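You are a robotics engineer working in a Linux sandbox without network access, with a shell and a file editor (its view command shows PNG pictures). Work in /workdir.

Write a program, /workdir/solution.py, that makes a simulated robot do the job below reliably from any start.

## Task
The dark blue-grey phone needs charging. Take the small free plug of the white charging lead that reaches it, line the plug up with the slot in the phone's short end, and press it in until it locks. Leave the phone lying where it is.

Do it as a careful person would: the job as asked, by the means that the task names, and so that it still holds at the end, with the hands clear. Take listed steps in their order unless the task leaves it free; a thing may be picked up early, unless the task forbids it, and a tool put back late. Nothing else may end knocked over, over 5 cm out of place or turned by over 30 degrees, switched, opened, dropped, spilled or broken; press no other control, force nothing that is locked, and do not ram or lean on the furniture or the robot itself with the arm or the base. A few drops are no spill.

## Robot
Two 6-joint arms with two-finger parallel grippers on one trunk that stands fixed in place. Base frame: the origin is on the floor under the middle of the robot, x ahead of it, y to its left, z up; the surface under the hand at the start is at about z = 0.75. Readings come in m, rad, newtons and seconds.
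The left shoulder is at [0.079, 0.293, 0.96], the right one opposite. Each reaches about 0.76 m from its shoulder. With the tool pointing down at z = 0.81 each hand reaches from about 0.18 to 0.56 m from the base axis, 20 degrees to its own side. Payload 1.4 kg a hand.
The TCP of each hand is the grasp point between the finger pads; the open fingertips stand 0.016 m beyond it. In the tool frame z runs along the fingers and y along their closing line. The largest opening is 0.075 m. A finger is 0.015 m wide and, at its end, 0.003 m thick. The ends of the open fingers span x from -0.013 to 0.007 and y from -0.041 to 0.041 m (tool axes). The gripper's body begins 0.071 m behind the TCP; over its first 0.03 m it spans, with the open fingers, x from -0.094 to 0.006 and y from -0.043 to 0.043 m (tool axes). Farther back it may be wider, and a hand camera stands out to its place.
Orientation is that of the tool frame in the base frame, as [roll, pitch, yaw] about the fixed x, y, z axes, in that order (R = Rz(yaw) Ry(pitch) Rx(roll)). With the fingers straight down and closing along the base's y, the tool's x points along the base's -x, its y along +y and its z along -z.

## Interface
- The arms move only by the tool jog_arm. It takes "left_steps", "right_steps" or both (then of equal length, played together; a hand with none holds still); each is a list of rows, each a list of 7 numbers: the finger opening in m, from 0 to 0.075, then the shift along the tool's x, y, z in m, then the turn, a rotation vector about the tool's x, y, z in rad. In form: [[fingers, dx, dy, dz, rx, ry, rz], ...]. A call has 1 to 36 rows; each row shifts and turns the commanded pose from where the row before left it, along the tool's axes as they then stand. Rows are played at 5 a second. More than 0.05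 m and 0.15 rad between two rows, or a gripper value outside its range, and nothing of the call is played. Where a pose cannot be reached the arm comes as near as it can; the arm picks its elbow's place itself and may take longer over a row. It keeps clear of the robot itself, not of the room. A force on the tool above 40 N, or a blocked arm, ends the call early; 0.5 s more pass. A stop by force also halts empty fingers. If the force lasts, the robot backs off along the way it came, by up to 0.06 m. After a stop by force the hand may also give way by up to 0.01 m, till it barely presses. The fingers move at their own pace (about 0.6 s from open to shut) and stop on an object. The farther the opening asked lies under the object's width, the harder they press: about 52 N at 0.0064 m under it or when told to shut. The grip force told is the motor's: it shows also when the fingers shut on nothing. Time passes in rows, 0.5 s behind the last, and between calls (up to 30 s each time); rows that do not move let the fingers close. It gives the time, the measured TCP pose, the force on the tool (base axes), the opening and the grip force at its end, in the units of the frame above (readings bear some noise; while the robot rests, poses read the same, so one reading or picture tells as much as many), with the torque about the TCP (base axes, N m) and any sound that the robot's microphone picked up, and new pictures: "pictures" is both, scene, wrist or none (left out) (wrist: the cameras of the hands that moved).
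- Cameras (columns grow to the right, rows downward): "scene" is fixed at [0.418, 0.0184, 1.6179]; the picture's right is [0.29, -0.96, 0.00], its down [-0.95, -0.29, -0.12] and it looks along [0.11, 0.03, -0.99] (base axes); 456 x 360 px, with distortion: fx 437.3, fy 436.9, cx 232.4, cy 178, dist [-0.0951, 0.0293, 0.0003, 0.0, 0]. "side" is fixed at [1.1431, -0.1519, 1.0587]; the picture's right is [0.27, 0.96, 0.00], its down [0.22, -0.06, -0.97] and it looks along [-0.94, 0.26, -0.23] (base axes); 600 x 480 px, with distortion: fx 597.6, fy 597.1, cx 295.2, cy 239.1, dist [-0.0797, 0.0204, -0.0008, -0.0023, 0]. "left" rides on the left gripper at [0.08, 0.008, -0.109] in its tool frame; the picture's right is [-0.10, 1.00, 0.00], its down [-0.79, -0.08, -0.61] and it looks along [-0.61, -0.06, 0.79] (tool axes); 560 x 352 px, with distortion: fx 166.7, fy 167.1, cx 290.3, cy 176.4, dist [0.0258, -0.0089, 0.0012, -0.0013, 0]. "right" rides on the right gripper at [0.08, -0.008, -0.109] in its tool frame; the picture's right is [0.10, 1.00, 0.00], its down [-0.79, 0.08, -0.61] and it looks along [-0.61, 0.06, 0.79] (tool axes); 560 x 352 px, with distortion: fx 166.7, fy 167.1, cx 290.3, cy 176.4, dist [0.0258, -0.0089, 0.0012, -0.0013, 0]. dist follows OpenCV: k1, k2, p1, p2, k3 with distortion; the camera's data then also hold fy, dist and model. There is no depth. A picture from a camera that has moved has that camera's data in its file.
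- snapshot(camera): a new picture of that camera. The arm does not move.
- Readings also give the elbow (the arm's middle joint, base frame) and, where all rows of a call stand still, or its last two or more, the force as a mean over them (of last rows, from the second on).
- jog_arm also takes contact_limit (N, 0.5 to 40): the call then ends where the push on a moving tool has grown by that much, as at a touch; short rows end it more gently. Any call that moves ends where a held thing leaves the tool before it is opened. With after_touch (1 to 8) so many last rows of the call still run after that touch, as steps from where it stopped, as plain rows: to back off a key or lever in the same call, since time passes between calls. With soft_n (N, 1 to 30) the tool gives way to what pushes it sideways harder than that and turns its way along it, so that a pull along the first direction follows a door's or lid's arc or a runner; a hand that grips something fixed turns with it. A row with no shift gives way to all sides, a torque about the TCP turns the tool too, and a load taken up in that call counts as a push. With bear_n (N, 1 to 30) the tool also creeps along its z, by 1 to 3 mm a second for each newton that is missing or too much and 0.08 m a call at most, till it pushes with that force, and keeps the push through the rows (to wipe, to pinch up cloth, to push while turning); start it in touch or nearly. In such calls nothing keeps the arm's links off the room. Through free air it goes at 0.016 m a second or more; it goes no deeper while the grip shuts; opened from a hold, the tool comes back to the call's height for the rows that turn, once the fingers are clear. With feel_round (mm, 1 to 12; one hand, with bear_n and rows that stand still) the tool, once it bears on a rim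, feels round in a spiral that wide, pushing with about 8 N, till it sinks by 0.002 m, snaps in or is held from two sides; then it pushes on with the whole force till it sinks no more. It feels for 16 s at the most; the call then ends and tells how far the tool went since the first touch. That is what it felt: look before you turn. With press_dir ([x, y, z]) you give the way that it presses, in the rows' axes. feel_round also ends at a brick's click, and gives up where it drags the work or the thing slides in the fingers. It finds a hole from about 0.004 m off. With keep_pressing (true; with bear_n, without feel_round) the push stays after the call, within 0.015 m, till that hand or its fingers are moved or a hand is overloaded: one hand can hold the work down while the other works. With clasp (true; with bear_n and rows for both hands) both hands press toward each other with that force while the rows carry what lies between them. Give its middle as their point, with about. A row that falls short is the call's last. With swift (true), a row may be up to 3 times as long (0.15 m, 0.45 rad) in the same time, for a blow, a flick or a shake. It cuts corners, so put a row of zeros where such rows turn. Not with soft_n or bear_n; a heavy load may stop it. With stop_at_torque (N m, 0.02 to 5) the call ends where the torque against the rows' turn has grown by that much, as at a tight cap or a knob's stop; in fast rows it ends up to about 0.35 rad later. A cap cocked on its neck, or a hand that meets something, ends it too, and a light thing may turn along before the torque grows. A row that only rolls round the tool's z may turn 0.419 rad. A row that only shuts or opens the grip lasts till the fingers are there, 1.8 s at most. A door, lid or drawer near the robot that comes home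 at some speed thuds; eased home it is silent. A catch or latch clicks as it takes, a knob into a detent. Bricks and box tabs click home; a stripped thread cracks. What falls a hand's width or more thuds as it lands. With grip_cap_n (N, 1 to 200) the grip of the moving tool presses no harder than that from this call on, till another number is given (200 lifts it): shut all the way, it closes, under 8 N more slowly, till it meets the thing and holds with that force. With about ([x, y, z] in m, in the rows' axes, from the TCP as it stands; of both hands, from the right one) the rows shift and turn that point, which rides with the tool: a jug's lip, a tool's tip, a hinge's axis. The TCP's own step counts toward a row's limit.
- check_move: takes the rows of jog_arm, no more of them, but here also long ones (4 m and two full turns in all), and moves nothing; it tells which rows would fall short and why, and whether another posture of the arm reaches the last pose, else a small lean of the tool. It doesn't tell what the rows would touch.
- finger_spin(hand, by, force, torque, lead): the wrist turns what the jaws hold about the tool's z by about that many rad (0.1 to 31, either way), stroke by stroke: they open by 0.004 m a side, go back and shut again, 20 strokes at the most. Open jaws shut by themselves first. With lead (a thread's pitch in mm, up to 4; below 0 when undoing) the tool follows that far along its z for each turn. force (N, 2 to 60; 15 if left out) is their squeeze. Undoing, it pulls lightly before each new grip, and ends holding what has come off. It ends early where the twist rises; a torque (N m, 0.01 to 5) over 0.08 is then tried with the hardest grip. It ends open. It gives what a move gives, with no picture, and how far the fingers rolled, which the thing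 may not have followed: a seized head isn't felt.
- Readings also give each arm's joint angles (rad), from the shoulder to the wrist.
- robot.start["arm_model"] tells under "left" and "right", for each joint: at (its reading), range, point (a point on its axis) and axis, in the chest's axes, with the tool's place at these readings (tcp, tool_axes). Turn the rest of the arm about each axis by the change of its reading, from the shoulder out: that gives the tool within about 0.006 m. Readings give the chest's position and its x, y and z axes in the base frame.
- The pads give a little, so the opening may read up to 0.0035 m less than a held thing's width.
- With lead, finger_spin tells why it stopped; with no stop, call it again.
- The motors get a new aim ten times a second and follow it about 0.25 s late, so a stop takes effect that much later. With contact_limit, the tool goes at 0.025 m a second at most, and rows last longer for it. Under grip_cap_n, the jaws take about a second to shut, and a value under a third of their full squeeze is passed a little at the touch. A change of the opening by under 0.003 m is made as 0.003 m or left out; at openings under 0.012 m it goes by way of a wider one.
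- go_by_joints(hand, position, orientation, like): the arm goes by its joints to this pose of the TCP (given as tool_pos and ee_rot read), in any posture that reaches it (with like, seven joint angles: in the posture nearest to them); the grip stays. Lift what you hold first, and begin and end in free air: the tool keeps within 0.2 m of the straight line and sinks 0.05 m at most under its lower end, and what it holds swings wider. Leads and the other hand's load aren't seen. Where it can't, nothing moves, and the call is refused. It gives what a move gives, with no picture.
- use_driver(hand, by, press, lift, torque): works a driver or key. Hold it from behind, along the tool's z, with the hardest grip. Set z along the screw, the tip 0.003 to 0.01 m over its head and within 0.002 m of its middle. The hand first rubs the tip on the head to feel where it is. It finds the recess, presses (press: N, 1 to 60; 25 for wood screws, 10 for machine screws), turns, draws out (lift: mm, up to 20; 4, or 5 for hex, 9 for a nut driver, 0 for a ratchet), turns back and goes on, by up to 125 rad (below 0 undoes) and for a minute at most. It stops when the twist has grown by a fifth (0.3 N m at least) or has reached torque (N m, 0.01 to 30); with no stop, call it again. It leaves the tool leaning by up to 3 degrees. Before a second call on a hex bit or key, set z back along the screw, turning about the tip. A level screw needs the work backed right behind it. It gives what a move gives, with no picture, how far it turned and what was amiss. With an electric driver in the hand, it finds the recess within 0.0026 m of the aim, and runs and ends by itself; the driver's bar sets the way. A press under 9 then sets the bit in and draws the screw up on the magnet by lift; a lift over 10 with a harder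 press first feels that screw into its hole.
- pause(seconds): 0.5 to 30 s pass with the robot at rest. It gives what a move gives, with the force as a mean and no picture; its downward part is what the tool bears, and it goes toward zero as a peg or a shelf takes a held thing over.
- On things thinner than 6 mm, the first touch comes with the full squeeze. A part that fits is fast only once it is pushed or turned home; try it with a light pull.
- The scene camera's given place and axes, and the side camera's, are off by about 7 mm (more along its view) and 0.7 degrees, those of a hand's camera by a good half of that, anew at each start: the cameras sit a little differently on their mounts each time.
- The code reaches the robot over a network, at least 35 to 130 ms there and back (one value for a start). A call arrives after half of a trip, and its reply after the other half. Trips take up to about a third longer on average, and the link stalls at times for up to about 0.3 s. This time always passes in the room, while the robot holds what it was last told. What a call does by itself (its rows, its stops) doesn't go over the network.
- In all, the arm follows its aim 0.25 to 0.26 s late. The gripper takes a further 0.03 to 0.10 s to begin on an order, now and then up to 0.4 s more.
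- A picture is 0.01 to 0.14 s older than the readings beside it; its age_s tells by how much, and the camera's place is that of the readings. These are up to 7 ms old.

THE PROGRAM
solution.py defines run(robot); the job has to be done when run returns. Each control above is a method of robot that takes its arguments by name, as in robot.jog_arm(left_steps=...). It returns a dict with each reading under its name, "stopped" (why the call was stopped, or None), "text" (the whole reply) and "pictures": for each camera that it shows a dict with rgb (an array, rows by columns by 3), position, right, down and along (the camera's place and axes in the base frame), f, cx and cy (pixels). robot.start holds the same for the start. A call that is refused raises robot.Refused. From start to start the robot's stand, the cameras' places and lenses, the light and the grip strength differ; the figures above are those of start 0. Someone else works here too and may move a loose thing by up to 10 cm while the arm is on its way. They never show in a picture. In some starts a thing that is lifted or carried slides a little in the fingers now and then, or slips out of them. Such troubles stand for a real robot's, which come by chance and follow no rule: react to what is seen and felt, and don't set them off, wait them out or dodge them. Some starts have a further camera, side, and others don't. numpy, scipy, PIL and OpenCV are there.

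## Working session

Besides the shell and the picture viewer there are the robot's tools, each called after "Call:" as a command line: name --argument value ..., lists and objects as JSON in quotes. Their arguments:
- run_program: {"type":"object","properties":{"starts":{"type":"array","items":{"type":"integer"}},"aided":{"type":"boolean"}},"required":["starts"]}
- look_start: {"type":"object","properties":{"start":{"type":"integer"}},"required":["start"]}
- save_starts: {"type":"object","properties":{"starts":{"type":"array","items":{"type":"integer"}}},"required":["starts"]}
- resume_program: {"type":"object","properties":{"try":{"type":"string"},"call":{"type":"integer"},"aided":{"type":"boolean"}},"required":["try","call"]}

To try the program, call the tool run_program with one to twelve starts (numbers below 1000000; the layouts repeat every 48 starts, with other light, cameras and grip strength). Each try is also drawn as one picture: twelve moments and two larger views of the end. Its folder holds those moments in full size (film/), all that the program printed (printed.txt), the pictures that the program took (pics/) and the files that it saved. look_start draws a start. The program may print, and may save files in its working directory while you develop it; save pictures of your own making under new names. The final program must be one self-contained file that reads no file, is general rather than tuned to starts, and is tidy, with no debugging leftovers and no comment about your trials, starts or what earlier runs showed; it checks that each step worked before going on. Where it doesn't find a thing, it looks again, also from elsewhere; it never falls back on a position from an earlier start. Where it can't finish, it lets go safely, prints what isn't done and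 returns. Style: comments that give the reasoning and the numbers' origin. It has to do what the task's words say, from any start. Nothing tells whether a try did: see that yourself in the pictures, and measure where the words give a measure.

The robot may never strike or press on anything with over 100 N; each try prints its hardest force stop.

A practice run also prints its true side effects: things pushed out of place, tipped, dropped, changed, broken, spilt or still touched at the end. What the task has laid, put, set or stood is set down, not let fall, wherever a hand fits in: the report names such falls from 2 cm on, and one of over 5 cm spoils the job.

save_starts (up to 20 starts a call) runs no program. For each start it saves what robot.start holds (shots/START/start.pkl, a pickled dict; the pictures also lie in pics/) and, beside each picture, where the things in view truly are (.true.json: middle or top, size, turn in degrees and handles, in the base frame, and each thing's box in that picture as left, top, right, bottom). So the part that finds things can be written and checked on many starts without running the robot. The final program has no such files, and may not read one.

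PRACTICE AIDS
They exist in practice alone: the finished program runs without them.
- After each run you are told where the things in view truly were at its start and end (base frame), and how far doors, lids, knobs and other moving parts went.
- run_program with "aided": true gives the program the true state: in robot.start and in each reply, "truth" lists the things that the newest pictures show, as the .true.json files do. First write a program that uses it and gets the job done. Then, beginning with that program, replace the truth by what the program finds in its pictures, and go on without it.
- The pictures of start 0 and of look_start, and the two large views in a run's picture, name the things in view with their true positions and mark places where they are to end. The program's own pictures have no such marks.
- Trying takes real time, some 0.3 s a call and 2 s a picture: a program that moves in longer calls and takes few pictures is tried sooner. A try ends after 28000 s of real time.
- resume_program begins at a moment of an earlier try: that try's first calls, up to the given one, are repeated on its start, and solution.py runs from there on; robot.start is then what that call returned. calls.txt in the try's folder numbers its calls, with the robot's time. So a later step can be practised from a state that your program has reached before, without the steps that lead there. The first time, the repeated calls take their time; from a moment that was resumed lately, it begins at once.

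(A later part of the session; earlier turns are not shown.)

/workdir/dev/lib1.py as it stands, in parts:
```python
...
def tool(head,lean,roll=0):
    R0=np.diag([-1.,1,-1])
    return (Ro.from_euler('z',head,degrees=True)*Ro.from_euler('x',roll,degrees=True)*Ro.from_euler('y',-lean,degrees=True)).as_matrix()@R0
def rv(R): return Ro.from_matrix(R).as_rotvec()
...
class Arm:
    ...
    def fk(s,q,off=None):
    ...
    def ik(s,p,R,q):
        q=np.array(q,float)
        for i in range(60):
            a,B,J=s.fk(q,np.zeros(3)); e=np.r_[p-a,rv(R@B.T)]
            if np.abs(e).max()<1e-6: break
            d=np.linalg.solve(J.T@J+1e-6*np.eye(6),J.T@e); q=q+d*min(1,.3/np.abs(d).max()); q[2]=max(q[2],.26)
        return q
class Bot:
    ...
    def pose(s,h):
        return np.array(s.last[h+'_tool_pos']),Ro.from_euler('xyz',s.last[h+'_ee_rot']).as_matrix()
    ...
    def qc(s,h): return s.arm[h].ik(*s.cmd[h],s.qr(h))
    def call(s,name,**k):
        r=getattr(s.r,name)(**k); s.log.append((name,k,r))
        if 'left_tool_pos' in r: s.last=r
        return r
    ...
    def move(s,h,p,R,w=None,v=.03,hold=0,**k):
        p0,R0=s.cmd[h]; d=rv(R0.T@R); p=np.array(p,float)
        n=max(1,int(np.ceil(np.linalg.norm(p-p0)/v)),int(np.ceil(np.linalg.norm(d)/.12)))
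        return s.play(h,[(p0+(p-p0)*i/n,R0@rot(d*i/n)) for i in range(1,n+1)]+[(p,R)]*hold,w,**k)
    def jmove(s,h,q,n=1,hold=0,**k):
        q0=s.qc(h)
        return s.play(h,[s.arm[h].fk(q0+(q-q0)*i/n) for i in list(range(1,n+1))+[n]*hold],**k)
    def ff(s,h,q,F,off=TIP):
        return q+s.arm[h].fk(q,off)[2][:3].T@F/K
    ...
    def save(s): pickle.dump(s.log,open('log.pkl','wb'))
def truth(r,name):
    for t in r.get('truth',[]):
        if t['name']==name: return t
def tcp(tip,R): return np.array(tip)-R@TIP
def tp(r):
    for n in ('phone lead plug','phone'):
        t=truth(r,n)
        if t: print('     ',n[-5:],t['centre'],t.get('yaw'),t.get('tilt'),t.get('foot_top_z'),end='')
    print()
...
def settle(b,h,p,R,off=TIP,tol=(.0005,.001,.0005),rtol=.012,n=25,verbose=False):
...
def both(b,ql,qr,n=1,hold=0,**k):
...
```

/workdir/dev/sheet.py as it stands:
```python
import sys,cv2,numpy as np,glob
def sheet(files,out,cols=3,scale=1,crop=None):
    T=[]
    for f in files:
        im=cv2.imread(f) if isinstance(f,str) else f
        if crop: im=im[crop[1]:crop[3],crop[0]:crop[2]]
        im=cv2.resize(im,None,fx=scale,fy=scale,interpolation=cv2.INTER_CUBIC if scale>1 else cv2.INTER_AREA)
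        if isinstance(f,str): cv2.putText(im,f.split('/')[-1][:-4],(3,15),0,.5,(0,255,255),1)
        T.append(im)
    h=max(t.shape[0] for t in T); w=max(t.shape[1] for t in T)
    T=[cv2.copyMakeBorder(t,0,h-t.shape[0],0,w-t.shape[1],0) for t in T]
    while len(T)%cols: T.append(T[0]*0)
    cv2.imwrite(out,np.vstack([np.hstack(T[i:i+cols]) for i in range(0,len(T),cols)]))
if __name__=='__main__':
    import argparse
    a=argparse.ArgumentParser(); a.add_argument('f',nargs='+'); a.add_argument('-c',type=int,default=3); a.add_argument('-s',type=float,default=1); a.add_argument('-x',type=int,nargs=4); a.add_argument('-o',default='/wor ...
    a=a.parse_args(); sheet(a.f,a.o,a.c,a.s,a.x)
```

```bash
cd /workdir; cat runs/016_start9/printed.txt | cut -c1-200
```

```text
1 l t 84.2 p [0.5301 0.069  0.8274] e [0.7 4.  3.2] rot [3.129, 0.729, 1.662] dq [ -5. -18.  20. -12.   9.   5.] F [-6.9, 2.1, 0.5] w 0.0119
2 l t 86.2 p [0.5332 0.0657 0.7741] e [ 3.8  0.7 11.9] rot [3.124, 0.733, 1.655] dq [ -2. -23.  -5.  13.   7.   6.] F [0.2, 0.3, 4.8] w 0.0119
3 l t 88.9 p [0.5302 0.0685 0.7699] e [ 60.9 -40.5  75.6] rot [-3.141, 0.717, 1.673] dq [  -0. -109.  -63. -103. -120.    2.] F [-2.2, 1.3, 17.8] w 0.0116
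  settled 2 [ 0.2 -0.3 -0.3 -1.7  2.9  2. ]
  settled 29 [ 0.8  0.6  0.7  2.1 -6.  -0.9]
0.6 1.5 [-1.8  4.6  1.9]       plug [0.528, -0.077, 0.756] 1.0 90 [0.752, 0.759]      phone [0.53, 0.013, 0.754] 180.0 90 [0.75, 0.759]
0.6 3 [-2.2  5.5  2.2]       plug [0.528, -0.077, 0.756] 0.0 90 [0.752, 0.759]      phone [0.53, 0.013, 0.754] 180.0 90 [0.75, 0.759]
0.6 5 [-2.4  6.6  2.3]       plug [0.528, -0.077, 0.756] 0.0 90 [0.752, 0.759]      phone [0.53, 0.013, 0.754] -180.0 90 [0.75, 0.759]
0.6 8 [-2.9  8.1  2.8]       plug [0.528, -0.077, 0.756] 0.0 90 [0.752, 0.759]      phone [0.53, 0.013, 0.754] -180.0 90 [0.75, 0.759]
0.6 11 [-2.9  9.8  3.2]       plug [0.528, -0.076, 0.756] 0.0 90 [0.752, 0.759]      phone [0.53, 0.013, 0.754] -180.0 90 [0.75, 0.759]
0.6 14 [-3.2 11.5  3.7]       plug [0.528, -0.076, 0.756] 0.0 90 [0.752, 0.759]      phone [0.53, 0.013, 0.754] -180.0 90 [0.75, 0.759]
0.6 17 [-3.2 13.2  4. ]       plug [0.528, -0.076, 0.756] 0.0 90 [0.752, 0.759]      phone [0.53, 0.014, 0.754] -180.0 90 [0.75, 0.759]
  settled 29 [-1.1 -0.3 -0.3 -1.8  1.3 -1.3]
1.3 1.5 [-0.1  5.5  4.4]       plug [0.53, -0.076, 0.758] 1.0 91 [0.755, 0.761]      phone [0.53, 0.014, 0.754] -180.0 90 [0.75, 0.759]
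1.3 3 [-0.4  6.5  5. ]       plug [0.53, -0.076, 0.759] 0.0 91 [0.755, 0.762]      phone [0.53, 0.014, 0.754] -180.0 90 [0.75, 0.759]
1.3 5 [-0.6  7.5  5.2]       plug [0.53, -0.076, 0.759] 0.0 91 [0.755, 0.762]      phone [0.53, 0.014, 0.754] -180.0 90 [0.75, 0.759]
1.3 8 [-0.7  8.8  5.8]       plug [0.53, -0.076, 0.759] 0.0 90 [0.755, 0.762]      phone [0.53, 0.014, 0.754] -180.0 90 [0.75, 0.759]
1.3 11 [-1.2 10.4  6.2]       plug [0.53, -0.076, 0.759] 0.0 90 [0.755, 0.762]      phone [0.53, 0.014, 0.754] -180.0 90 [0.75, 0.759]
1.3 14 [-1.1 12.3  6.6]       plug [0.53, -0.075, 0.759] 0.0 90 [0.755, 0.762]      phone [0.53, 0.014, 0.754] -180.0 90 [0.75, 0.759]
1.3 17 [-1.6 13.7  7. ]       plug [0.53, -0.075, 0.759] 0.0 90 [0.755, 0.762]      phone [0.53, 0.014, 0.754] -180.0 90 [0.75, 0.759]
  settled 29 [-0.2 -0.2 -1.1  0.2 -2.8 -2.5]
2 1.5 [3.1 5.9 4.1]       plug [0.533, -0.075, 0.758] 0.0 91 [0.755, 0.761]      phone [0.53, 0.015, 0.754] -180.0 90 [0.75, 0.759]
2 3 [2.8 7.1 4. ]       plug [0.533, -0.075, 0.758] 0.0 91 [0.754, 0.761]      phone [0.53, 0.015, 0.754] -180.0 90 [0.75, 0.759]
2 5 [2.5 7.9 4.2]       plug [0.533, -0.075, 0.758] 0.0 91 [0.754, 0.761]      phone [0.53, 0.015, 0.754] -180.0 90 [0.75, 0.759]
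2 8 [1.9 9.5 4.8]       plug [0.533, -0.075, 0.758] 0.0 91 [0.754, 0.761]      phone [0.53, 0.015, 0.754] -180.0 90 [0.75, 0.759]
2 11 [ 1.9 11.4  5.4]       plug [0.533, -0.075, 0.758] -1.0 91 [0.754, 0.761]      phone [0.53, 0.015, 0.754] -180.0 90 [0.75, 0.759]
2 14 [ 1.6 12.8  5.4]       plug [0.533, -0.075, 0.758] -1.0 91 [0.754, 0.761]      phone [0.53, 0.015, 0.754] -180.0 90 [0.75, 0.759]
2 17 [ 1.6 14.3  6.2]       plug [0.533, -0.075, 0.758] 0.0 91 [0.755, 0.761]      phone [0.53, 0.015, 0.754] -180.0 90 [0.75, 0.759]
  settled 9 [ 0.2 -0.6  0.3 -1.9 -6.7  0.5]
2.7 1.5 [-0.5  6.7  3.7]       plug [0.53, -0.074, 0.757] 0.0 91 [0.754, 0.761]      phone [0.53, 0.015, 0.754] -180.0 90 [0.75, 0.759]
2.7 3 [-0.7  7.7  4.1]       plug [0.53, -0.074, 0.758] 0.0 91 [0.754, 0.761]      phone [0.53, 0.015, 0.754] -180.0 90 [0.75, 0.759]
2.7 5 [-1.2  8.8  4.5]       plug [0.53, -0.074, 0.758] 0.0 91 [0.754, 0.761]      phone [0.53, 0.015, 0.754] -180.0 90 [0.75, 0.759]
2.7 8 [-1.3 10.   5. ]       plug [0.53, -0.074, 0.758] 0.0 90 [0.754, 0.761]      phone [0.53, 0.015, 0.754] -180.0 90 [0.75, 0.759]
2.7 11 [-1.5 11.6  5. ]       plug [0.53, -0.074, 0.758] 0.0 90 [0.754, 0.761]      phone [0.53, 0.015, 0.754] -180.0 90 [0.75, 0.759]
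2.7 14 [-1.6 13.4  5.6]       plug [0.53, -0.074, 0.758] 0.0 90 [0.754, 0.761]      phone [0.53, 0.016, 0.754] -180.0 90 [0.75, 0.759]
2.7 17 [-1.8 14.9  6.1]       plug [0.53, -0.074, 0.758] 0.0 90 [0.754, 0.761]      phone [0.53, 0.016, 0.754] -180.0 90 [0.75, 0.759]
```

```bash
cd /workdir
cat > dev/e13.py <<'E'
def run(robot):
    ph=np.array([.53,.013,.754])
    R=tool(90,40); g=np.array([ph[0],ph[1]-.073-.035,.755]); RL=tool(15,35)
    b=Bot(robot,{'right':(tcp(g,R),R),'left':(tcp([.45,.22,.88],RL),RL)})
    try:
        RL=tool(-85,42); h=np.array([ph[0],ph[1]+.03,.759])
        b.move('left',tcp(h+[0,0,.05],RL),RL,.012)
        b.move('left',tcp(h+[0,0,-.012],RL),RL,v=.01)
        ql=b.q('left')
        b.jmove('left',b.ff('left',ql,np.array([0,0,-18.])),8,2)
        R0=tool(89,38); A=b.arm['right']
        off=TIP+R0.T@[.0017,.0101,-.0025]
        mouth=np.array([.53,-.060,.7542])
        R=tool(99,28)
        t=mouth+[-.003,-.004,-.001]
        settle(b,'right',t+[0,-.003,.004],R,off,tol=(.001,.002,.002),n=6)
        settle(b,'right',t,R,off,tol=(.001,.001,.001),n=8); tp(b.call('snapshot',camera='right'))
        q=b.q('right')
        def go(F,R=R,n=2,**k):
            p=A.fk(b.q('right'),off)[0]
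            qh=A.ik(np.array([t[0],p[1],t[2]])-R@off,R,q)
            r=both(b,b.ff('left',ql,np.array([0,-.5*max(F[1]-5,0),-18.])),b.ff('right',qh,np.array(F,float),off),n,1,**k)
            p,Rm,_=A.fk(b.q('right'),off)
            print(F,((p-mouth)*1e3).round(1),(rv(Rm@R0.T)*57.3).round(1),end=''); tp(r)
        for F in [(0,1,-1),(0,2,-1),(0,3,-1),(0,4,-1),(0,4,0),(0,4,1),(0,4,2),(0,4,2.5),(0,4,3),(0,4,3.5),(0,4,4),(0,4,4.5),(0,4,5)]: go(F)
        b.call('snapshot',camera='right')
        for F in [(.5,4,4),(1,4,4),(1.5,4,4),(2,4,4),(2.5,4,4),(3,4,4),(3.5,4,4),(4,4,4),(4,6,4),(4,8,4)]: go(F)
        b.call('snapshot',camera='right');b.call('snapshot',camera='side')
        for s in (.25,.5,.75,1): go((2,8,2),tool(99-10*s,28+10*s))
        for F in (10,12,14,16): go((0,F,0),R0)
        b.call('snapshot',camera='right');b.call('snapshot',camera='side')
    finally: b.save()
E
cat dev/lib1.py dev/e13.py > solution.py
```

```text
(no output)
```

Call:
resume_program --try "006_start9" --call 37 --aided true

```text
start 9: the program crashed; ended at 89 s after 4 calls; force stops 0; side effects: phone is still touched; phone lead plug is still touched; picture: runs/017_start9/film.png
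truly, at the start (base frame, m): phone lead plug middle [0.59, 0.08, 0.753], turned -90.0 degrees; phone middle [0.53, 0.013, 0.754], turned -180.0 degrees; ink pad middle [0.534, -0.447, 0.757], turned -94.0 degrees
truly, at the end (base frame, m): phone lead plug middle [0.533, -0.1, 0.758], turned 1.0 degrees; phone middle [0.53, 0.013, 0.754], turned 180.0 degrees; phone lead middle [0.817, -0.171, 0.755]; storage box lid middle [0.687, 0.366, 0.827], turned to 182.3 degrees (shut 0.0, open 182.0); ink pad lid middle [0.61, -0.453, 0.753], turned to 179.5 degrees (shut 0.0, open 180.0); rubber stamp middle [0.75, -0.43, 0.789], turned -82.0 degrees
truly, parts that move: storage box lid turns from 0 (shut) to 182 (open) degrees: 182.3 at the start, 182.3 to 182.3 on the way, 182.3 at the end; ink pad lid turns from 0 (shut) to 180 (open) degrees: 179.5 at the start, 179.5 to 179.5 on the way, 179.5 at the end
1 l t 84.2 p [0.5299 0.0536 0.828 ] e [0.5 3.6 3.8] rot [3.128, 0.729, 1.658] dq [ -4. -19.  19.  -9.   9.   2.] F [-8.9, 2.8, 0.5] w 0.0119
2 l t 86.2 p [0.5341 0.0502 0.7745] e [ 4.7  0.2 12.3] rot [3.117, 0.735, 1.649] dq [ -1. -24.  -4.   8.   8.   4.] F [1.3, -0.6, 3.7] w 0.0119
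3 l t 88.9 p [0.5316 0.0539 0.7698] e [ 62.9 -42.   77.7] rot [3.131, 0.721, 1.666] dq [  -2. -113.  -58. -120. -117.    1.] F [-2.5, 1.1, 17.8] w 0.0116
Traceback (most recent call last):
  File "solution.py", line 134, in run
    settle(b,'right',t+[0,-.003,.004],R,off,tol=(.001,.002,.002),n=6)
    ~~~~~~^^^^^^^^^^^^^^^^^^^^^^^^^^^^^^^^^^^^^^^^^^^^^^^^^^^^^^^^^^^
  File "solution.py", line 104, in settle
    b.jmove(h,new,1,quiet=True)
    ~~~~~~~^^^^^^^^^^^^^^^^^^^^
  File "solution.py", line 71, in jmove
    return s.play(h,[s.arm[h].fk(q0+(q-q0)*i/n) for i in list(range(1,n+1))+[n]*hold],**k)
           ~~~~~~^^^^^^^^^^^^^^^^^^^^^^^^^^^^^^^^^^^^^^^^^^^^^^^^^^^^^^^^^^^^^^^^^^^^^^^^^
  File "solution.py", line 59, in play
    r=s.call('jog_arm',**{h+'_steps':rows},**k)
  File "solution.py", line 50, in call
    r=getattr(s.r,name)(**k); s.log.append((name,k,r))
Refused: row 1 steps farther than a row can; nothing moved
```

```bash
cd /workdir; cat runs/017_start9/printed.txt | cut -c1-200 | head -30
```

```text
1 l t 84.2 p [0.5299 0.0536 0.828 ] e [0.5 3.6 3.8] rot [3.128, 0.729, 1.658] dq [ -4. -19.  19.  -9.   9.   2.] F [-8.9, 2.8, 0.5] w 0.0119
2 l t 86.2 p [0.5341 0.0502 0.7745] e [ 4.7  0.2 12.3] rot [3.117, 0.735, 1.649] dq [ -1. -24.  -4.   8.   8.   4.] F [1.3, -0.6, 3.7] w 0.0119
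3 l t 88.9 p [0.5316 0.0539 0.7698] e [ 62.9 -42.   77.7] rot [3.131, 0.721, 1.666] dq [  -2. -113.  -58. -120. -117.    1.] F [-2.5, 1.1, 17.8] w 0.0116
Traceback (most recent call last):
  File "solution.py", line 134, in run
    settle(b,'right',t+[0,-.003,.004],R,off,tol=(.001,.002,.002),n=6)
    ~~~~~~^^^^^^^^^^^^^^^^^^^^^^^^^^^^^^^^^^^^^^^^^^^^^^^^^^^^^^^^^^^
  File "solution.py", line 104, in settle
    b.jmove(h,new,1,quiet=True)
    ~~~~~~~^^^^^^^^^^^^^^^^^^^^
  File "solution.py", line 71, in jmove
    return s.play(h,[s.arm[h].fk(q0+(q-q0)*i/n) for i in list(range(1,n+1))+[n]*hold],**k)
           ~~~~~~^^^^^^^^^^^^^^^^^^^^^^^^^^^^^^^^^^^^^^^^^^^^^^^^^^^^^^^^^^^^^^^^^^^^^^^^^
  File "solution.py", line 59, in play
    r=s.call('jog_arm',**{h+'_steps':rows},**k)
  File "solution.py", line 50, in call
    r=getattr(s.r,name)(**k); s.log.append((name,k,r))
Refused: row 1 steps farther than a row can; nothing moved
```

```bash
cd /workdir; python3 - <<'E'
s=open('dev/lib1.py').read()
s=s.replace("""        q0=s.qc(h)
        return s.play""","""        q0=s.qc(h); n=max(n,s.need(h,q))
        return s.play""")
s=s.replace("""    def ff(s""","""    def need(s,h,q):
        p,R=s.arm[h].fk(q); p0,R0=s.cmd[h]
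        return int(np.ceil(max(np.linalg.norm(p-p0)/.04,np.linalg.norm(rv(R0.T@R))/.12)))
    def ff(s""")
s=s.replace("""    rows={}
""","""    rows={}; n=max(n,b.need('left',ql),b.need('right',qr))
""")
open('dev/lib1.py','w').write(s)
E
cat dev/lib1.py dev/e13.py > solution.py
```

```text
(no output)
```

Call:
resume_program --try "006_start9" --call 37 --aided true

```text
start 9: the program ran to its end; ended at 134 s after 47 calls; force stops 0; side effects: phone is still touched; phone lead plug is still touched; picture: runs/018_start9/film.png
truly, at the start (base frame, m): phone lead plug middle [0.59, 0.08, 0.753], turned -90.0 degrees; phone middle [0.53, 0.013, 0.754], turned -180.0 degrees; ink pad middle [0.534, -0.447, 0.757], turned -94.0 degrees
truly, at the end (base frame, m): phone lead plug middle [0.551, -0.067, 0.754], turned 0.0 degrees; phone middle [0.54, 0.022, 0.754], turned -171.0 degrees; phone lead middle [0.821, -0.166, 0.755]; storage box lid middle [0.687, 0.366, 0.827], turned to 182.3 degrees (shut 0.0, open 182.0); ink pad lid middle [0.61, -0.453, 0.753], turned to 179.5 degrees (shut 0.0, open 180.0); rubber stamp middle [0.75, -0.43, 0.789], turned -82.0 degrees
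truly, parts that move: storage box lid turns from 0 (shut) to 182 (open) degrees: 182.3 at the start, 182.3 to 182.3 on the way, 182.3 at the end; ink pad lid turns from 0 (shut) to 180 (open) degrees: 179.5 at the start, 179.5 to 179.5 on the way, 179.5 at the end
 4) [-2.8  5.   0.9] [-9.5 -0.4  9.7]       plug [0.529, -0.076, 0.757] 10.0 80 [0.751, 0.763]      phone [0.53, 0.014, 0.754] -180.0 90 [0.75, 0.759]
(2, 4, 4) [-0.5  5.5  1.5] [-9.5 -0.7  9.7]       plug [0.531, -0.075, 0.757] 10.0 80 [0.751, 0.763]      phone [0.531, 0.014, 0.754] -179.0 90 [0.75, 0.759]
(2.5, 4, 4) [4.1 6.9 1.4] [-9.4 -1.8  9.5]       plug [0.535, -0.074, 0.757] 10.0 80 [0.751, 0.763]      phone [0.533, 0.015, 0.754] -178.0 90 [0.75, 0.759]
(3, 4, 4) [7.5 7.5 1.7] [-9.3 -2.6  9.4]       plug [0.539, -0.073, 0.757] 10.0 80 [0.751, 0.763]      phone [0.534, 0.016, 0.755] -177.0 90 [0.75, 0.759]
(3.5, 4, 4) [11.8  8.7  1.3] [-9.3 -3.7  9.7]       plug [0.543, -0.072, 0.757] 10.0 80 [0.751, 0.763]      phone [0.536, 0.017, 0.754] -175.0 90 [0.75, 0.759]
(4, 4, 4) [15.4  9.7  3.1] [-9.3 -4.5  9.6]       plug [0.546, -0.071, 0.758] 10.0 80 [0.752, 0.764]      phone [0.537, 0.018, 0.755] -174.0 89 [0.75, 0.76]
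(4, 6, 4) [18.7 12.   3.8] [-9.1 -5.3  9.7]       plug [0.55, -0.07, 0.759] 10.0 80 [0.752, 0.765]      phone [0.539, 0.019, 0.755] -172.0 89 [0.75, 0.76]
(4, 8, 4) [22.1 14.4  5.4] [-8.9 -6.   9.5]       plug [0.553, -0.068, 0.76] 10.0 80 [0.754, 0.766]      phone [0.541, 0.02, 0.756] -171.0 89 [0.75, 0.762]
(2, 8, 2) [21.7 15.6  2.6] [-7.7 -5.4  7.1]       plug [0.553, -0.068, 0.757] 8.0 81 [0.751, 0.763]      phone [0.54, 0.021, 0.754] -171.0 90 [0.75, 0.759]
(2, 8, 2) [21.2 15.3  2.6] [-5.2 -5.2  4.5]       plug [0.552, -0.068, 0.756] 5.0 84 [0.751, 0.761]      phone [0.54, 0.021, 0.754] -171.0 90 [0.75, 0.759]
(2, 8, 2) [21.  15.1  2.8] [-2.7 -4.8  2.6]       plug [0.552, -0.068, 0.755] 3.0 87 [0.751, 0.76]      phone [0.54, 0.021, 0.754] -171.0 90 [0.75, 0.759]
(2, 8, 2) [20.9 15.   2.9] [-0.3 -5.  -0.2]       plug [0.551, -0.068, 0.755] 0.0 89 [0.751, 0.758]      phone [0.54, 0.021, 0.754] -171.0 90 [0.75, 0.759]
(0, 10, 0) [19.5 16.   2.7] [-0.1 -4.7 -0.1]       plug [0.551, -0.068, 0.754] 0.0 89 [0.751, 0.758]      phone [0.54, 0.022, 0.754] -171.0 90 [0.75, 0.759]
(0, 12, 0) [19.3 17.4  2.9] [ 0.2 -4.7 -0.2]       plug [0.551, -0.068, 0.754] 0.0 89 [0.751, 0.758]      phone [0.54, 0.022, 0.754] -171.0 90 [0.75, 0.759]
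(0, 14, 0) [19.  18.4  3.1] [ 0.3 -4.7 -0.1]       plug [0.551, -0.068, 0.754] 0.0 89 [0.751, 0.758]      phone [0.54, 0.022, 0.754] -171.0 90 [0.75, 0.759]
(0, 16, 0) [18.5 19.9  3.5] [ 0.5 -4.8  0. ]       plug [0.551, -0.067, 0.754] 0.0 89 [0.751, 0.758]      phone [0.54, 0.022, 0.754] -171.0 90 [0.75, 0.759]
```

```bash
cd /workdir; cat runs/018_start9/printed.txt | cut -c1-200 | head -30
```

```text
1 l t 84.2 p [0.5299 0.0536 0.828 ] e [0.5 3.6 3.8] rot [3.128, 0.729, 1.658] dq [ -4. -19.  19.  -9.   9.   2.] F [-8.9, 2.8, 0.5] w 0.0119
2 l t 86.2 p [0.5333 0.0503 0.7744] e [ 3.9  0.3 12.2] rot [3.122, 0.733, 1.651] dq [ -1. -23.  -7.  15.   8.   3.] F [0.1, 0.1, 4.1] w 0.0119
3 l t 88.9 p [0.5307 0.054  0.7699] e [ 62.2 -41.8  77.6] rot [3.138, 0.719, 1.67] dq [  -2. -113.  -59. -116. -118.    2.] F [1.0, 0.2, 17.8] w 0.0116
  settled 5 [0.7 0.9 2.  1.6 0.8 0.6]
  settled 1 [ 0.6  0.7  0.7  2.2 -2.9 -2.4]
       plug [0.529, -0.083, 0.757] 10.0 80 [0.751, 0.763]      phone [0.53, 0.013, 0.754] 180.0 90 [0.75, 0.759]
(0, 1, -1) [-4.7 -1.5 -2.3] [-9.8 -0.5 10.2]       plug [0.528, -0.08, 0.755] 10.0 81 [0.75, 0.761]      phone [0.53, 0.013, 0.754] 180.0 90 [0.75, 0.759]
(0, 2, -1) [-5.   2.4 -0.6] [-9.1 -0.4 10.3]       plug [0.528, -0.077, 0.757] 11.0 81 [0.751, 0.763]      phone [0.53, 0.013, 0.754] 180.0 90 [0.75, 0.759]
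(0, 3, -1) [-5.1  3.3 -0.4] [-9.3  0.   9.9]       plug [0.527, -0.077, 0.757] 10.0 81 [0.751, 0.763]      phone [0.53, 0.013, 0.754] 180.0 90 [0.75, 0.759]
(0, 4, -1) [-5.3  3.8 -0.5] [-9.2  0.  10. ]       plug [0.528, -0.077, 0.757] 10.0 81 [0.751, 0.763]      phone [0.53, 0.013, 0.754] 180.0 90 [0.75, 0.759]
(0, 4, 0) [-4.9  4.1 -0.4] [-9.3  0.  10. ]       plug [0.528, -0.077, 0.757] 10.0 81 [0.751, 0.763]      phone [0.53, 0.013, 0.754] 180.0 90 [0.75, 0.759]
(0, 4, 1) [-4.7  4.3  0. ] [-9.4 -0.1  9.9]       plug [0.528, -0.076, 0.757] 10.0 81 [0.751, 0.763]      phone [0.53, 0.013, 0.754] 180.0 90 [0.75, 0.759]
(0, 4, 2) [-4.4  4.4  0.3] [-9.4 -0.1  9.9]       plug [0.528, -0.076, 0.757] 10.0 81 [0.751, 0.763]      phone [0.53, 0.013, 0.754] 180.0 90 [0.75, 0.759]
(0, 4, 2.5) [-4.6  4.5  0.4] [-9.4  0.1 10. ]       plug [0.528, -0.076, 0.757] 10.0 81 [0.751, 0.763]      phone [0.53, 0.013, 0.754] 180.0 90 [0.75, 0.759]
(0, 4, 3) [-4.2  4.8  0.7] [-9.3 -0.2  9.8]       plug [0.528, -0.076, 0.757] 10.0 81 [0.751, 0.763]      phone [0.53, 0.013, 0.754] 180.0 90 [0.75, 0.759]
(0, 4, 3.5) [-4.3  4.9  0.8] [-9.3 -0.2  9.7]       plug [0.528, -0.076, 0.757] 10.0 81 [0.751, 0.763]      phone [0.53, 0.013, 0.754] 180.0 90 [0.75, 0.759]
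(0, 4, 4) [-4.3  4.8  0.8] [-9.4 -0.1  9.7]       plug [0.528, -0.076, 0.757] 10.0 81 [0.751, 0.763]      phone [0.53, 0.013, 0.754] -180.0 90 [0.75, 0.759]
(0, 4, 4.5) [-4.1  5.   1. ] [-9.4 -0.2  9.7]       plug [0.528, -0.076, 0.757] 10.0 81 [0.751, 0.763]      phone [0.53, 0.014, 0.754] -180.0 90 [0.75, 0.759]
(0, 4, 5) [-4.1  5.2  1. ] [-9.4 -0.2  9.7]       plug [0.528, -0.076, 0.757] 10.0 81 [0.751, 0.763]      phone [0.53, 0.014, 0.754] -180.0 90 [0.75, 0.759]
(0.5, 4, 4) [-4.1  5.1  0.8] [-9.5 -0.2  9.7]       plug [0.528, -0.076, 0.757] 10.0 80 [0.751, 0.763]      phone [0.53, 0.014, 0.754] -180.0 90 [0.75, 0.759]
(1, 4, 4) [-3.6  5.1  0.9] [-9.5 -0.2  9.7]       plug [0.528, -0.076, 0.757] 10.0 80 [0.751, 0.763]      phone [0.53, 0.014, 0.754] -180.0 90 [0.75, 0.759]
(1.5, 4, 4) [-2.8  5.   0.9] [-9.5 -0.4  9.7]       plug [0.529, -0.076, 0.757] 10.0 80 [0.751, 0.763]      phone [0.53, 0.014, 0.754] -180.0 90 [0.75, 0.759]
(2, 4, 4) [-0.5  5.5  1.5] [-9.5 -0.7  9.7]       plug [0.531, -0.075, 0.757] 10.0 80 [0.751, 0.763]      phone [0.531, 0.014, 0.754] -179.0 90 [0.75, 0.759]
(2.5, 4, 4) [4.1 6.9 1.4] [-9.4 -1.8  9.5]       plug [0.535, -0.074, 0.757] 10.0 80 [0.751, 0.763]      phone [0.533, 0.015, 0.754] -178.0 90 [0.75, 0.759]
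(3, 4, 4) [7.5 7.5 1.7] [-9.3 -2.6  9.4]       plug [0.539, -0.073, 0.757] 10.0 80 [0.751, 0.763]      phone [0.534, 0.016, 0.755] -177.0 90 [0.75, 0.759]
(3.5, 4, 4) [11.8  8.7  1.3] [-9.3 -3.7  9.7]       plug [0.543, -0.072, 0.757] 10.0 80 [0.751, 0.763]      phone [0.536, 0.017, 0.754] -175.0 90 [0.75, 0.759]
(4, 4, 4) [15.4  9.7  3.1] [-9.3 -4.5  9.6]       plug [0.546, -0.071, 0.758] 10.0 80 [0.752, 0.764]      phone [0.537, 0.018, 0.755] -174.0 89 [0.75, 0.76]
(4, 6, 4) [18.7 12.   3.8] [-9.1 -5.3  9.7]       plug [0.55, -0.07, 0.759] 10.0 80 [0.752, 0.765]      phone [0.539, 0.019, 0.755] -172.0 89 [0.75, 0.76]
(4, 8, 4) [22.1 14.4  5.4] [-8.9 -6.   9.5]       plug [0.553, -0.068, 0.76] 10.0 80 [0.754, 0.766]      phone [0.541, 0.02, 0.756] -171.0 89 [0.75, 0.762]
(2, 8, 2) [21.7 15.6  2.6] [-7.7 -5.4  7.1]       plug [0.553, -0.068, 0.757] 8.0 81 [0.751, 0.763]      phone [0.54, 0.021, 0.754] -171.0 90 [0.75, 0.759]
```

```bash
cd /workdir; for n in 010 011; do echo == $n; cat runs/${n}_start9/printed.txt | grep -v '^[0-9]* [lr] t' | cut -c1-150 | tail -24; done
```

```text
== 010
     2 [-0.3  0.7  1.3  7.1 -6.2  4.1] [ 0.  6. -3.  2.  1.  5.]
     3 [ 0.6  0.5  1.5  7.1 -6.9 -0.5] [ 2.  6.  1. -0.  6.  7.]
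     4 [ 0.6  0.4  1.2  3.1 -5.3 -4.3] [ 2.  5.  6. -3.  7.  4.]
     5 [ 0.5  0.7  1.3  3.1 -5.3 -2.3] [ 2.  5. 11. -7.  9.  5.]
     6 [ 0.7  1.   0.9  2.1 -8.4 -2.8] [ 0.  6. 11. -4.  8.  3.]
     7 [ 0.5  0.   0.5  1.1 -6.8 -3.5] [ 1.  5. 13. -5.  8.  2.]
     8 [ 0.5 -0.1  0.4  1.1 -6.8 -5.5] [ 1.  6. 12. -2.  8. -0.]
     9 [-2.6 -2.2 -3.3 -4.7  4.5 -5.8] [ 2. 19. -7.  8.  4. -3.]
     10 [-2.8 -1.4 -1.7 -5.7  2.9  1. ] [  2.   7. -10.   2.   1.   1.]
     11 [  2.4   0.5   1.   -0.2 -16.2   1.1] [ 1.  7. -7.  9. -1.  4.]
     12 [-0.4 -0.3  0.5 -3.9 -5.1 -0.3] [ 0.  7. -6.  3. -5.  6.]
     13 [-0.6 -0.9  0.6 -3.8 -2.8 -6.5] [ 0.  8. -7.  0. -8.  2.]
     14 [ 0.2 -1.   0.   0.2 -1.3 -3.2] [  2.  17. -10.   3.  -8.   2.]
  settled 14 [ 0.2 -1.   0.   0.2 -1.3 -3.2]
  settled 9 [-0.4  0.9 -0.4  0.2  1.3 -0.3]
  settled 12 [-0.  -0.3 -0.2  0.2  1.3 -1.3]
  settled 2 [ 0.2  0.5 -0.   3.  -9.2 -0.4]
[ 0.5276 -0.096   0.7656]       plug [0.528, -0.102, 0.763] 0.0 90 [0.76, 0.767]      phone [0.525, -0.009, 0.754] 179.0 90 [0.75, 0.759]
  settled 6 [ 0.1 -0.3 -0.  -1.7  6.8  4. ]
[ 0.5317 -0.0946  0.7661]       plug [0.532, -0.101, 0.764] 0.0 90 [0.76, 0.767]      phone [0.525, -0.009, 0.754] 179.0 90 [0.75, 0.759]
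  settled 3 [ 0.3  0.2  0.4  1.2 -1.3 -2.2]
[ 0.5274 -0.096   0.7666]       plug [0.528, -0.102, 0.764] 1.0 90 [0.761, 0.767]      phone [0.525, -0.009, 0.754] 179.0 90 [0.75, 0.759]
  settled 14 [ 0.  -0.1  0.5 -1.8 -0.3  6.5]
[ 0.5291 -0.0911  0.7695]       plug [0.53, -0.098, 0.767] 0.0 90 [0.764, 0.77]      phone [0.525, -0.009, 0.754] 179.0 90 [0.75, 0.759]
== 011
       plug [0.531, -0.08, 0.754] 0.0 90 [0.751, 0.757]      phone [0.53, 0.013, 0.754] -180.0 90 [0.75, 0.759]
0       plug [0.531, -0.08, 0.754] -1.0 90 [0.751, 0.757]      phone [0.53, 0.013, 0.754] -180.0 90 [0.75, 0.759]
   TXT [] ['stopped', 'text', 't', 'truth', 'pictures']
1       plug [0.529, -0.078, 0.754] 0.0 90 [0.751, 0.757]      phone [0.53, 0.013, 0.754] -180.0 90 [0.75, 0.759]
   TXT [] ['stopped', 'text', 't', 'truth', 'pictures']
2       plug [0.529, -0.078, 0.754] -1.0 90 [0.751, 0.757]      phone [0.53, 0.013, 0.754] -180.0 90 [0.75, 0.759]
   TXT [] ['stopped', 'text', 't', 'truth', 'pictures']
3       plug [0.529, -0.077, 0.754] -1.0 90 [0.751, 0.757]      phone [0.53, 0.013, 0.754] -180.0 90 [0.75, 0.759]
   TXT [] ['stopped', 'text', 't', 'truth', 'pictures']
4       plug [0.529, -0.077, 0.754] -1.0 90 [0.751, 0.757]      phone [0.53, 0.013, 0.754] 180.0 90 [0.75, 0.759]
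   TXT [] ['stopped', 'text', 't', 'truth', 'pictures']
6       plug [0.529, -0.077, 0.754] -1.0 90 [0.751, 0.757]      phone [0.53, 0.013, 0.754] 180.0 90 [0.75, 0.759]
   TXT [] ['stopped', 'text', 't', 'truth', 'pictures']
8       plug [0.529, -0.077, 0.754] -1.0 90 [0.751, 0.757]      phone [0.53, 0.013, 0.754] 180.0 90 [0.75, 0.759]
   TXT [] ['stopped', 'text', 't', 'truth', 'pictures']
10       plug [0.529, -0.077, 0.754] -1.0 90 [0.751, 0.757]      phone [0.53, 0.013, 0.754] 180.0 90 [0.75, 0.759]
   TXT [] ['stopped', 'text', 't', 'truth', 'pictures']
12       plug [0.529, -0.077, 0.754] -1.0 90 [0.751, 0.757]      phone [0.53, 0.013, 0.754] 180.0 90 [0.75, 0.759]
   TXT [] ['stopped', 'text', 't', 'truth', 'pictures']
14       plug [0.529, -0.077, 0.754] -1.0 90 [0.751, 0.758]      phone [0.53, 0.013, 0.754] 180.0 90 [0.75, 0.759]
   TXT [] ['stopped', 'text', 't', 'truth', 'pictures']
16       plug [0.529, -0.077, 0.754] -1.0 90 [0.751, 0.758]      phone [0.53, 0.013, 0.754] 180.0 90 [0.75, 0.759]
   TXT [] ['stopped', 'text', 't', 'truth', 'pictures']
       plug [0.529, -0.077, 0.754] -1.0 90 [0.751, 0.758]      phone [0.53, 0.013, 0.754] 180.0 90 [0.75, 0.759]
```

```bash
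cd /workdir; ls runs/018_start9/pics; python3 dev/sheet.py runs/018_start9/pics/*_right.png -c 2 -s 4 -x 200 100 380 200
```

```text
054_right.json
054_right.png
068_right.json
068_right.png
084_right.json
084_right.png
097_right.json
097_right.png
098_side.json
098_side.png
109_right.json
109_right.png
110_side.json
110_side.png
```

View /workdir/view/a.png

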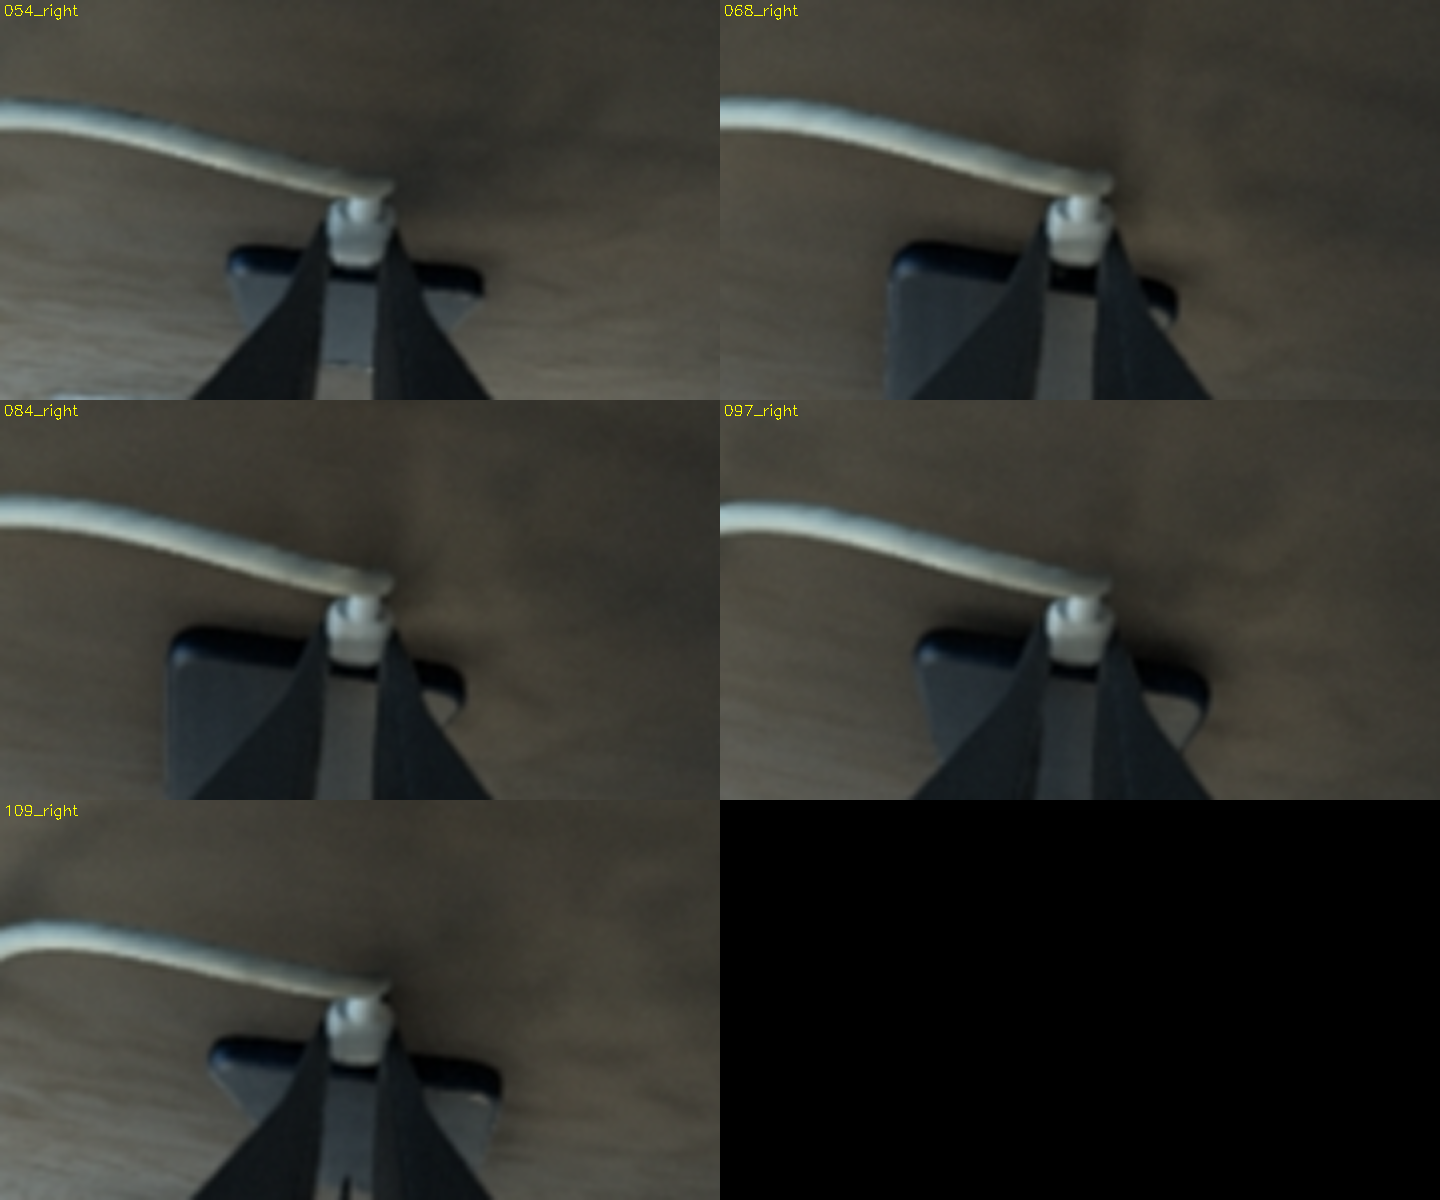

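```bash
cd /workdir; sed -n 30,75p runs/015_start9/calls.txt | cut -c1-150; python3 - <<'E'
import pickle
L=pickle.load(open('runs/015_start9/log.pkl','rb'))
for i,(n,k,r) in enumerate(L[:45]):
    t=[t for t in r.get('truth',[]) if 'plug' in t['name']]
    print(i,n,r.get('t'),t and (t[0]['centre'],t[0]['foot_top_z']))
E
```

```text
30 67.8 s jog_arm
31 70.2 s jog_arm
32 71.4 s jog_arm
33 73.5 s jog_arm
34 74.9 s jog_arm
35 76.7 s jog_arm
36 79.2 s jog_arm
37 80.6 s jog_arm
38 84.2 s jog_arm
39 86.2 s jog_arm
40 88.9 s jog_arm
41 89.7 s jog_arm
42 90.5 s jog_arm
43 91.3 s jog_arm
44 92.2 s jog_arm
45 93.0 s jog_arm
46 93.8 s jog_arm
47 94.6 s jog_arm
48 95.8 s jog_arm
49 97.1 s jog_arm
50 98.3 s jog_arm
51 99.3 s jog_arm
52 100.1 s jog_arm
53 100.9 s jog_arm
54 101.8 s jog_arm
55 102.6 s jog_arm
56 103.4 s jog_arm
57 104.2 s jog_arm
58 105.0 s jog_arm
59 105.9 s jog_arm
60 106.7 s jog_arm
61 107.6 s jog_arm
62 108.4 s jog_arm
63 109.2 s jog_arm
64 110.5 s jog_arm
65 111.7 s jog_arm
66 112.9 s jog_arm
67 113.9 s jog_arm
68 114.8 s jog_arm
69 115.6 s jog_arm
70 116.4 s jog_arm
71 117.2 s jog_arm
72 118.2 s jog_arm
73 119.0 s jog_arm
74 119.8 s jog_arm
75 120.6 s jog_arm
0 start 80.6 ([0.533, -0.1, 0.759], [0.756, 0.763])
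1 jog_arm 84.2 ([0.533, -0.1, 0.759], [0.755, 0.762])
2 jog_arm 86.2 ([0.533, -0.1, 0.759], [0.755, 0.762])
3 jog_arm 88.9 ([0.533, -0.1, 0.758], [0.755, 0.762])
4 jog_arm 89.7 ([0.531, -0.09, 0.757], [0.754, 0.761])
5 jog_arm 90.5 ([0.53, -0.086, 0.757], [0.754, 0.76])
6 jog_arm 91.3 ([0.53, -0.082, 0.754], [0.751, 0.757])
7 jog_arm 92.2 ([0.53, -0.082, 0.754], [0.751, 0.757])
8 jog_arm 93.0 ([0.53, -0.078, 0.754], [0.751, 0.757])
9 jog_arm 93.8 ([0.53, -0.078, 0.754], [0.751, 0.757])
10 jog_arm 94.6 ([0.53, -0.078, 0.754], [0.751, 0.757])
11 jog_arm 95.8 ([0.53, -0.078, 0.754], [0.751, 0.757])
12 jog_arm 97.1 ([0.53, -0.077, 0.754], [0.751, 0.757])
13 jog_arm 98.3 ([0.53, -0.077, 0.754], [0.751, 0.757])
14 jog_arm 99.3 ([0.53, -0.079, 0.754], [0.751, 0.757])
15 jog_arm 100.1 ([0.53, -0.079, 0.754], [0.751, 0.757])
16 jog_arm 100.9 ([0.53, -0.079, 0.754], [0.751, 0.757])
17 jog_arm 101.8 ([0.529, -0.079, 0.754], [0.751, 0.757])
18 jog_arm 102.6 ([0.529, -0.079, 0.754], [0.751, 0.757])
19 jog_arm 103.4 ([0.531, -0.078, 0.754], [0.751, 0.757])
20 jog_arm 104.2 ([0.529, -0.079, 0.754], [0.75, 0.757])
21 jog_arm 105.0 ([0.529, -0.079, 0.754], [0.75, 0.757])
22 jog_arm 105.9 ([0.529, -0.079, 0.754], [0.75, 0.757])
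23 jog_arm 106.7 ([0.528, -0.079, 0.754], [0.751, 0.757])
24 jog_arm 107.6 ([0.528, -0.08, 0.754], [0.751, 0.757])
25 jog_arm 108.4 ([0.53, -0.079, 0.755], [0.752, 0.758])
26 jog_arm 109.2 ([0.53, -0.079, 0.755], [0.752, 0.758])
27 jog_arm 110.5 ([0.53, -0.078, 0.754], [0.751, 0.757])
28 jog_arm 111.7 ([0.53, -0.077, 0.754], [0.751, 0.757])
29 jog_arm 112.9 ([0.53, -0.077, 0.754], [0.751, 0.757])
30 jog_arm 113.9 ([0.53, -0.078, 0.754], [0.751, 0.757])
31 jog_arm 114.8 ([0.53, -0.078, 0.754], [0.751, 0.757])
32 jog_arm 115.6 ([0.53, -0.078, 0.754], [0.751, 0.757])
33 jog_arm 116.4 ([0.53, -0.078, 0.754], [0.751, 0.757])
34 jog_arm 117.2 ([0.53, -0.078, 0.754], [0.751, 0.757])
35 jog_arm 118.2 ([0.529, -0.079, 0.754], [0.751, 0.757])
36 jog_arm 119.0 ([0.529, -0.079, 0.754], [0.751, 0.757])
37 jog_arm 119.8 ([0.529, -0.078, 0.754], [0.751, 0.757])
38 jog_arm 120.6 ([0.529, -0.078, 0.754], [0.751, 0.757])
39 jog_arm 121.4 ([0.53, -0.078, 0.754], [0.751, 0.757])
40 jog_arm 122.3 ([0.53, -0.078, 0.754], [0.751, 0.757])
41 jog_arm 123.1 ([0.53, -0.078, 0.754], [0.751, 0.757])
42 jog_arm 124.3 ([0.531, -0.078, 0.754], [0.751, 0.757])
43 jog_arm 125.5 ([0.531, -0.077, 0.754], [0.751, 0.757])
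44 jog_arm 126.8 ([0.531, -0.077, 0.754], [0.751, 0.757])
```

```bash
cd /workdir; python3 - <<'E'
s=open('dev/lib1.py').read()
s=s.replace("r=getattr(s.r,name)(**k); s.log.append((name,k,r))","r=getattr(s.r,name)(**k); r['cmd']=dict(s.cmd); r['w']=dict(s.w); s.log.append((name,k,r))")
open('dev/lib1.py','w').write(s)
E
cat > dev/e14.py <<'E'
def run(robot):
    ph=np.array([.53,.013,.754])
    R=tool(90,40); g=np.array([ph[0],ph[1]-.073-.035,.755]); RL=tool(15,35)
    b=Bot(robot,{'right':(tcp(g,R),R),'left':(tcp([.45,.22,.88],RL),RL)})
    try:
        RL=tool(-85,42); h=np.array([ph[0],ph[1]+.02,.759])
        b.move('left',tcp(h+[0,0,.05],RL),RL,.03)
        b.move('left',tcp(h+[0,0,-.012],RL),RL,v=.01)
        ql=b.q('left')
        b.jmove('left',b.ff('left',ql,np.array([0,0,-18.])),8,2)
        R0=tool(89,38); A=b.arm['right']
        off=TIP+R0.T@[.0017,.0101,-.0025]
        mouth=np.array([.53,-.060,.7542])
        settle(b,'right',mouth+[0,-.006,.001],R0,off,tol=(.001,.002,.002),n=6)
        for pitch,dx in [(0,0),(0,.5),(0,-.5),(1.5,0),(1.5,.5),(1.5,-.5),(3,0),(3,.5),(3,-.5),(-1.5,0),(-1.5,.5),(-1.5,-.5)]:
            R=tool(89,38+pitch)
            ph=truth(b.last,'phone')['centre']
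            t=np.array([.53+dx/1e3,ph[1]-.073-.0005,.7535])
            for i in range(25):
                q=b.q('right'); qc=b.qc('right'); a,B,J=A.fk(q,off); e=np.r_[t-a,rv(R@B.T)]; e[2]=0
                if i and abs(e[0])<.0002 and abs(e[1])<.001 and np.abs(e[3:]).max()<.008: break
                d=np.linalg.solve(J,e); new=qc+.7*d
                F=np.linalg.solve(J.T,K*(new-q))
                new=new+J.T@np.array([0,0,-3-F[2],0,0,0])/K
                b.jmove('right',new,1,quiet=True)
            qc0=b.qc('right'); q=b.q('right'); bias=qc0-q; p0,Rm=b.pose('right')
            print('at',pitch,dx,i,(e*1e3).round(1),end=''); tp(b.last)
            for F in (2,4,8,12,16):
                y=b.pose('right')[0][1]+.001
                qh=A.ik(np.array([p0[0],y,p0[2]]),Rm,q)
                r=both(b,b.ff('left',ql,np.array([0,-.55*F,-18.])),b.ff('right',qh,np.array([0,F,0.]),off)+bias,2,1)
                if F in (4,16): print('   ',F,((A.fk(b.q('right'),off)[0]-mouth)*1e3).round(1),end=''); tp(r)
            if truth(r,'phone')['centre'][1]-truth(r,'phone lead plug')['centre'][1]<.0875:
                b.call('snapshot',camera='right'); b.call('snapshot',camera='side'); return
            both(b,b.ff('left',ql,np.array([0,0,-18.])),b.ff('right',qc0,np.array([0,-.7,0.]),off),6,0)
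    finally: b.save()
E
cat dev/lib1.py dev/e14.py > solution.py
```

```text
(no output)
```

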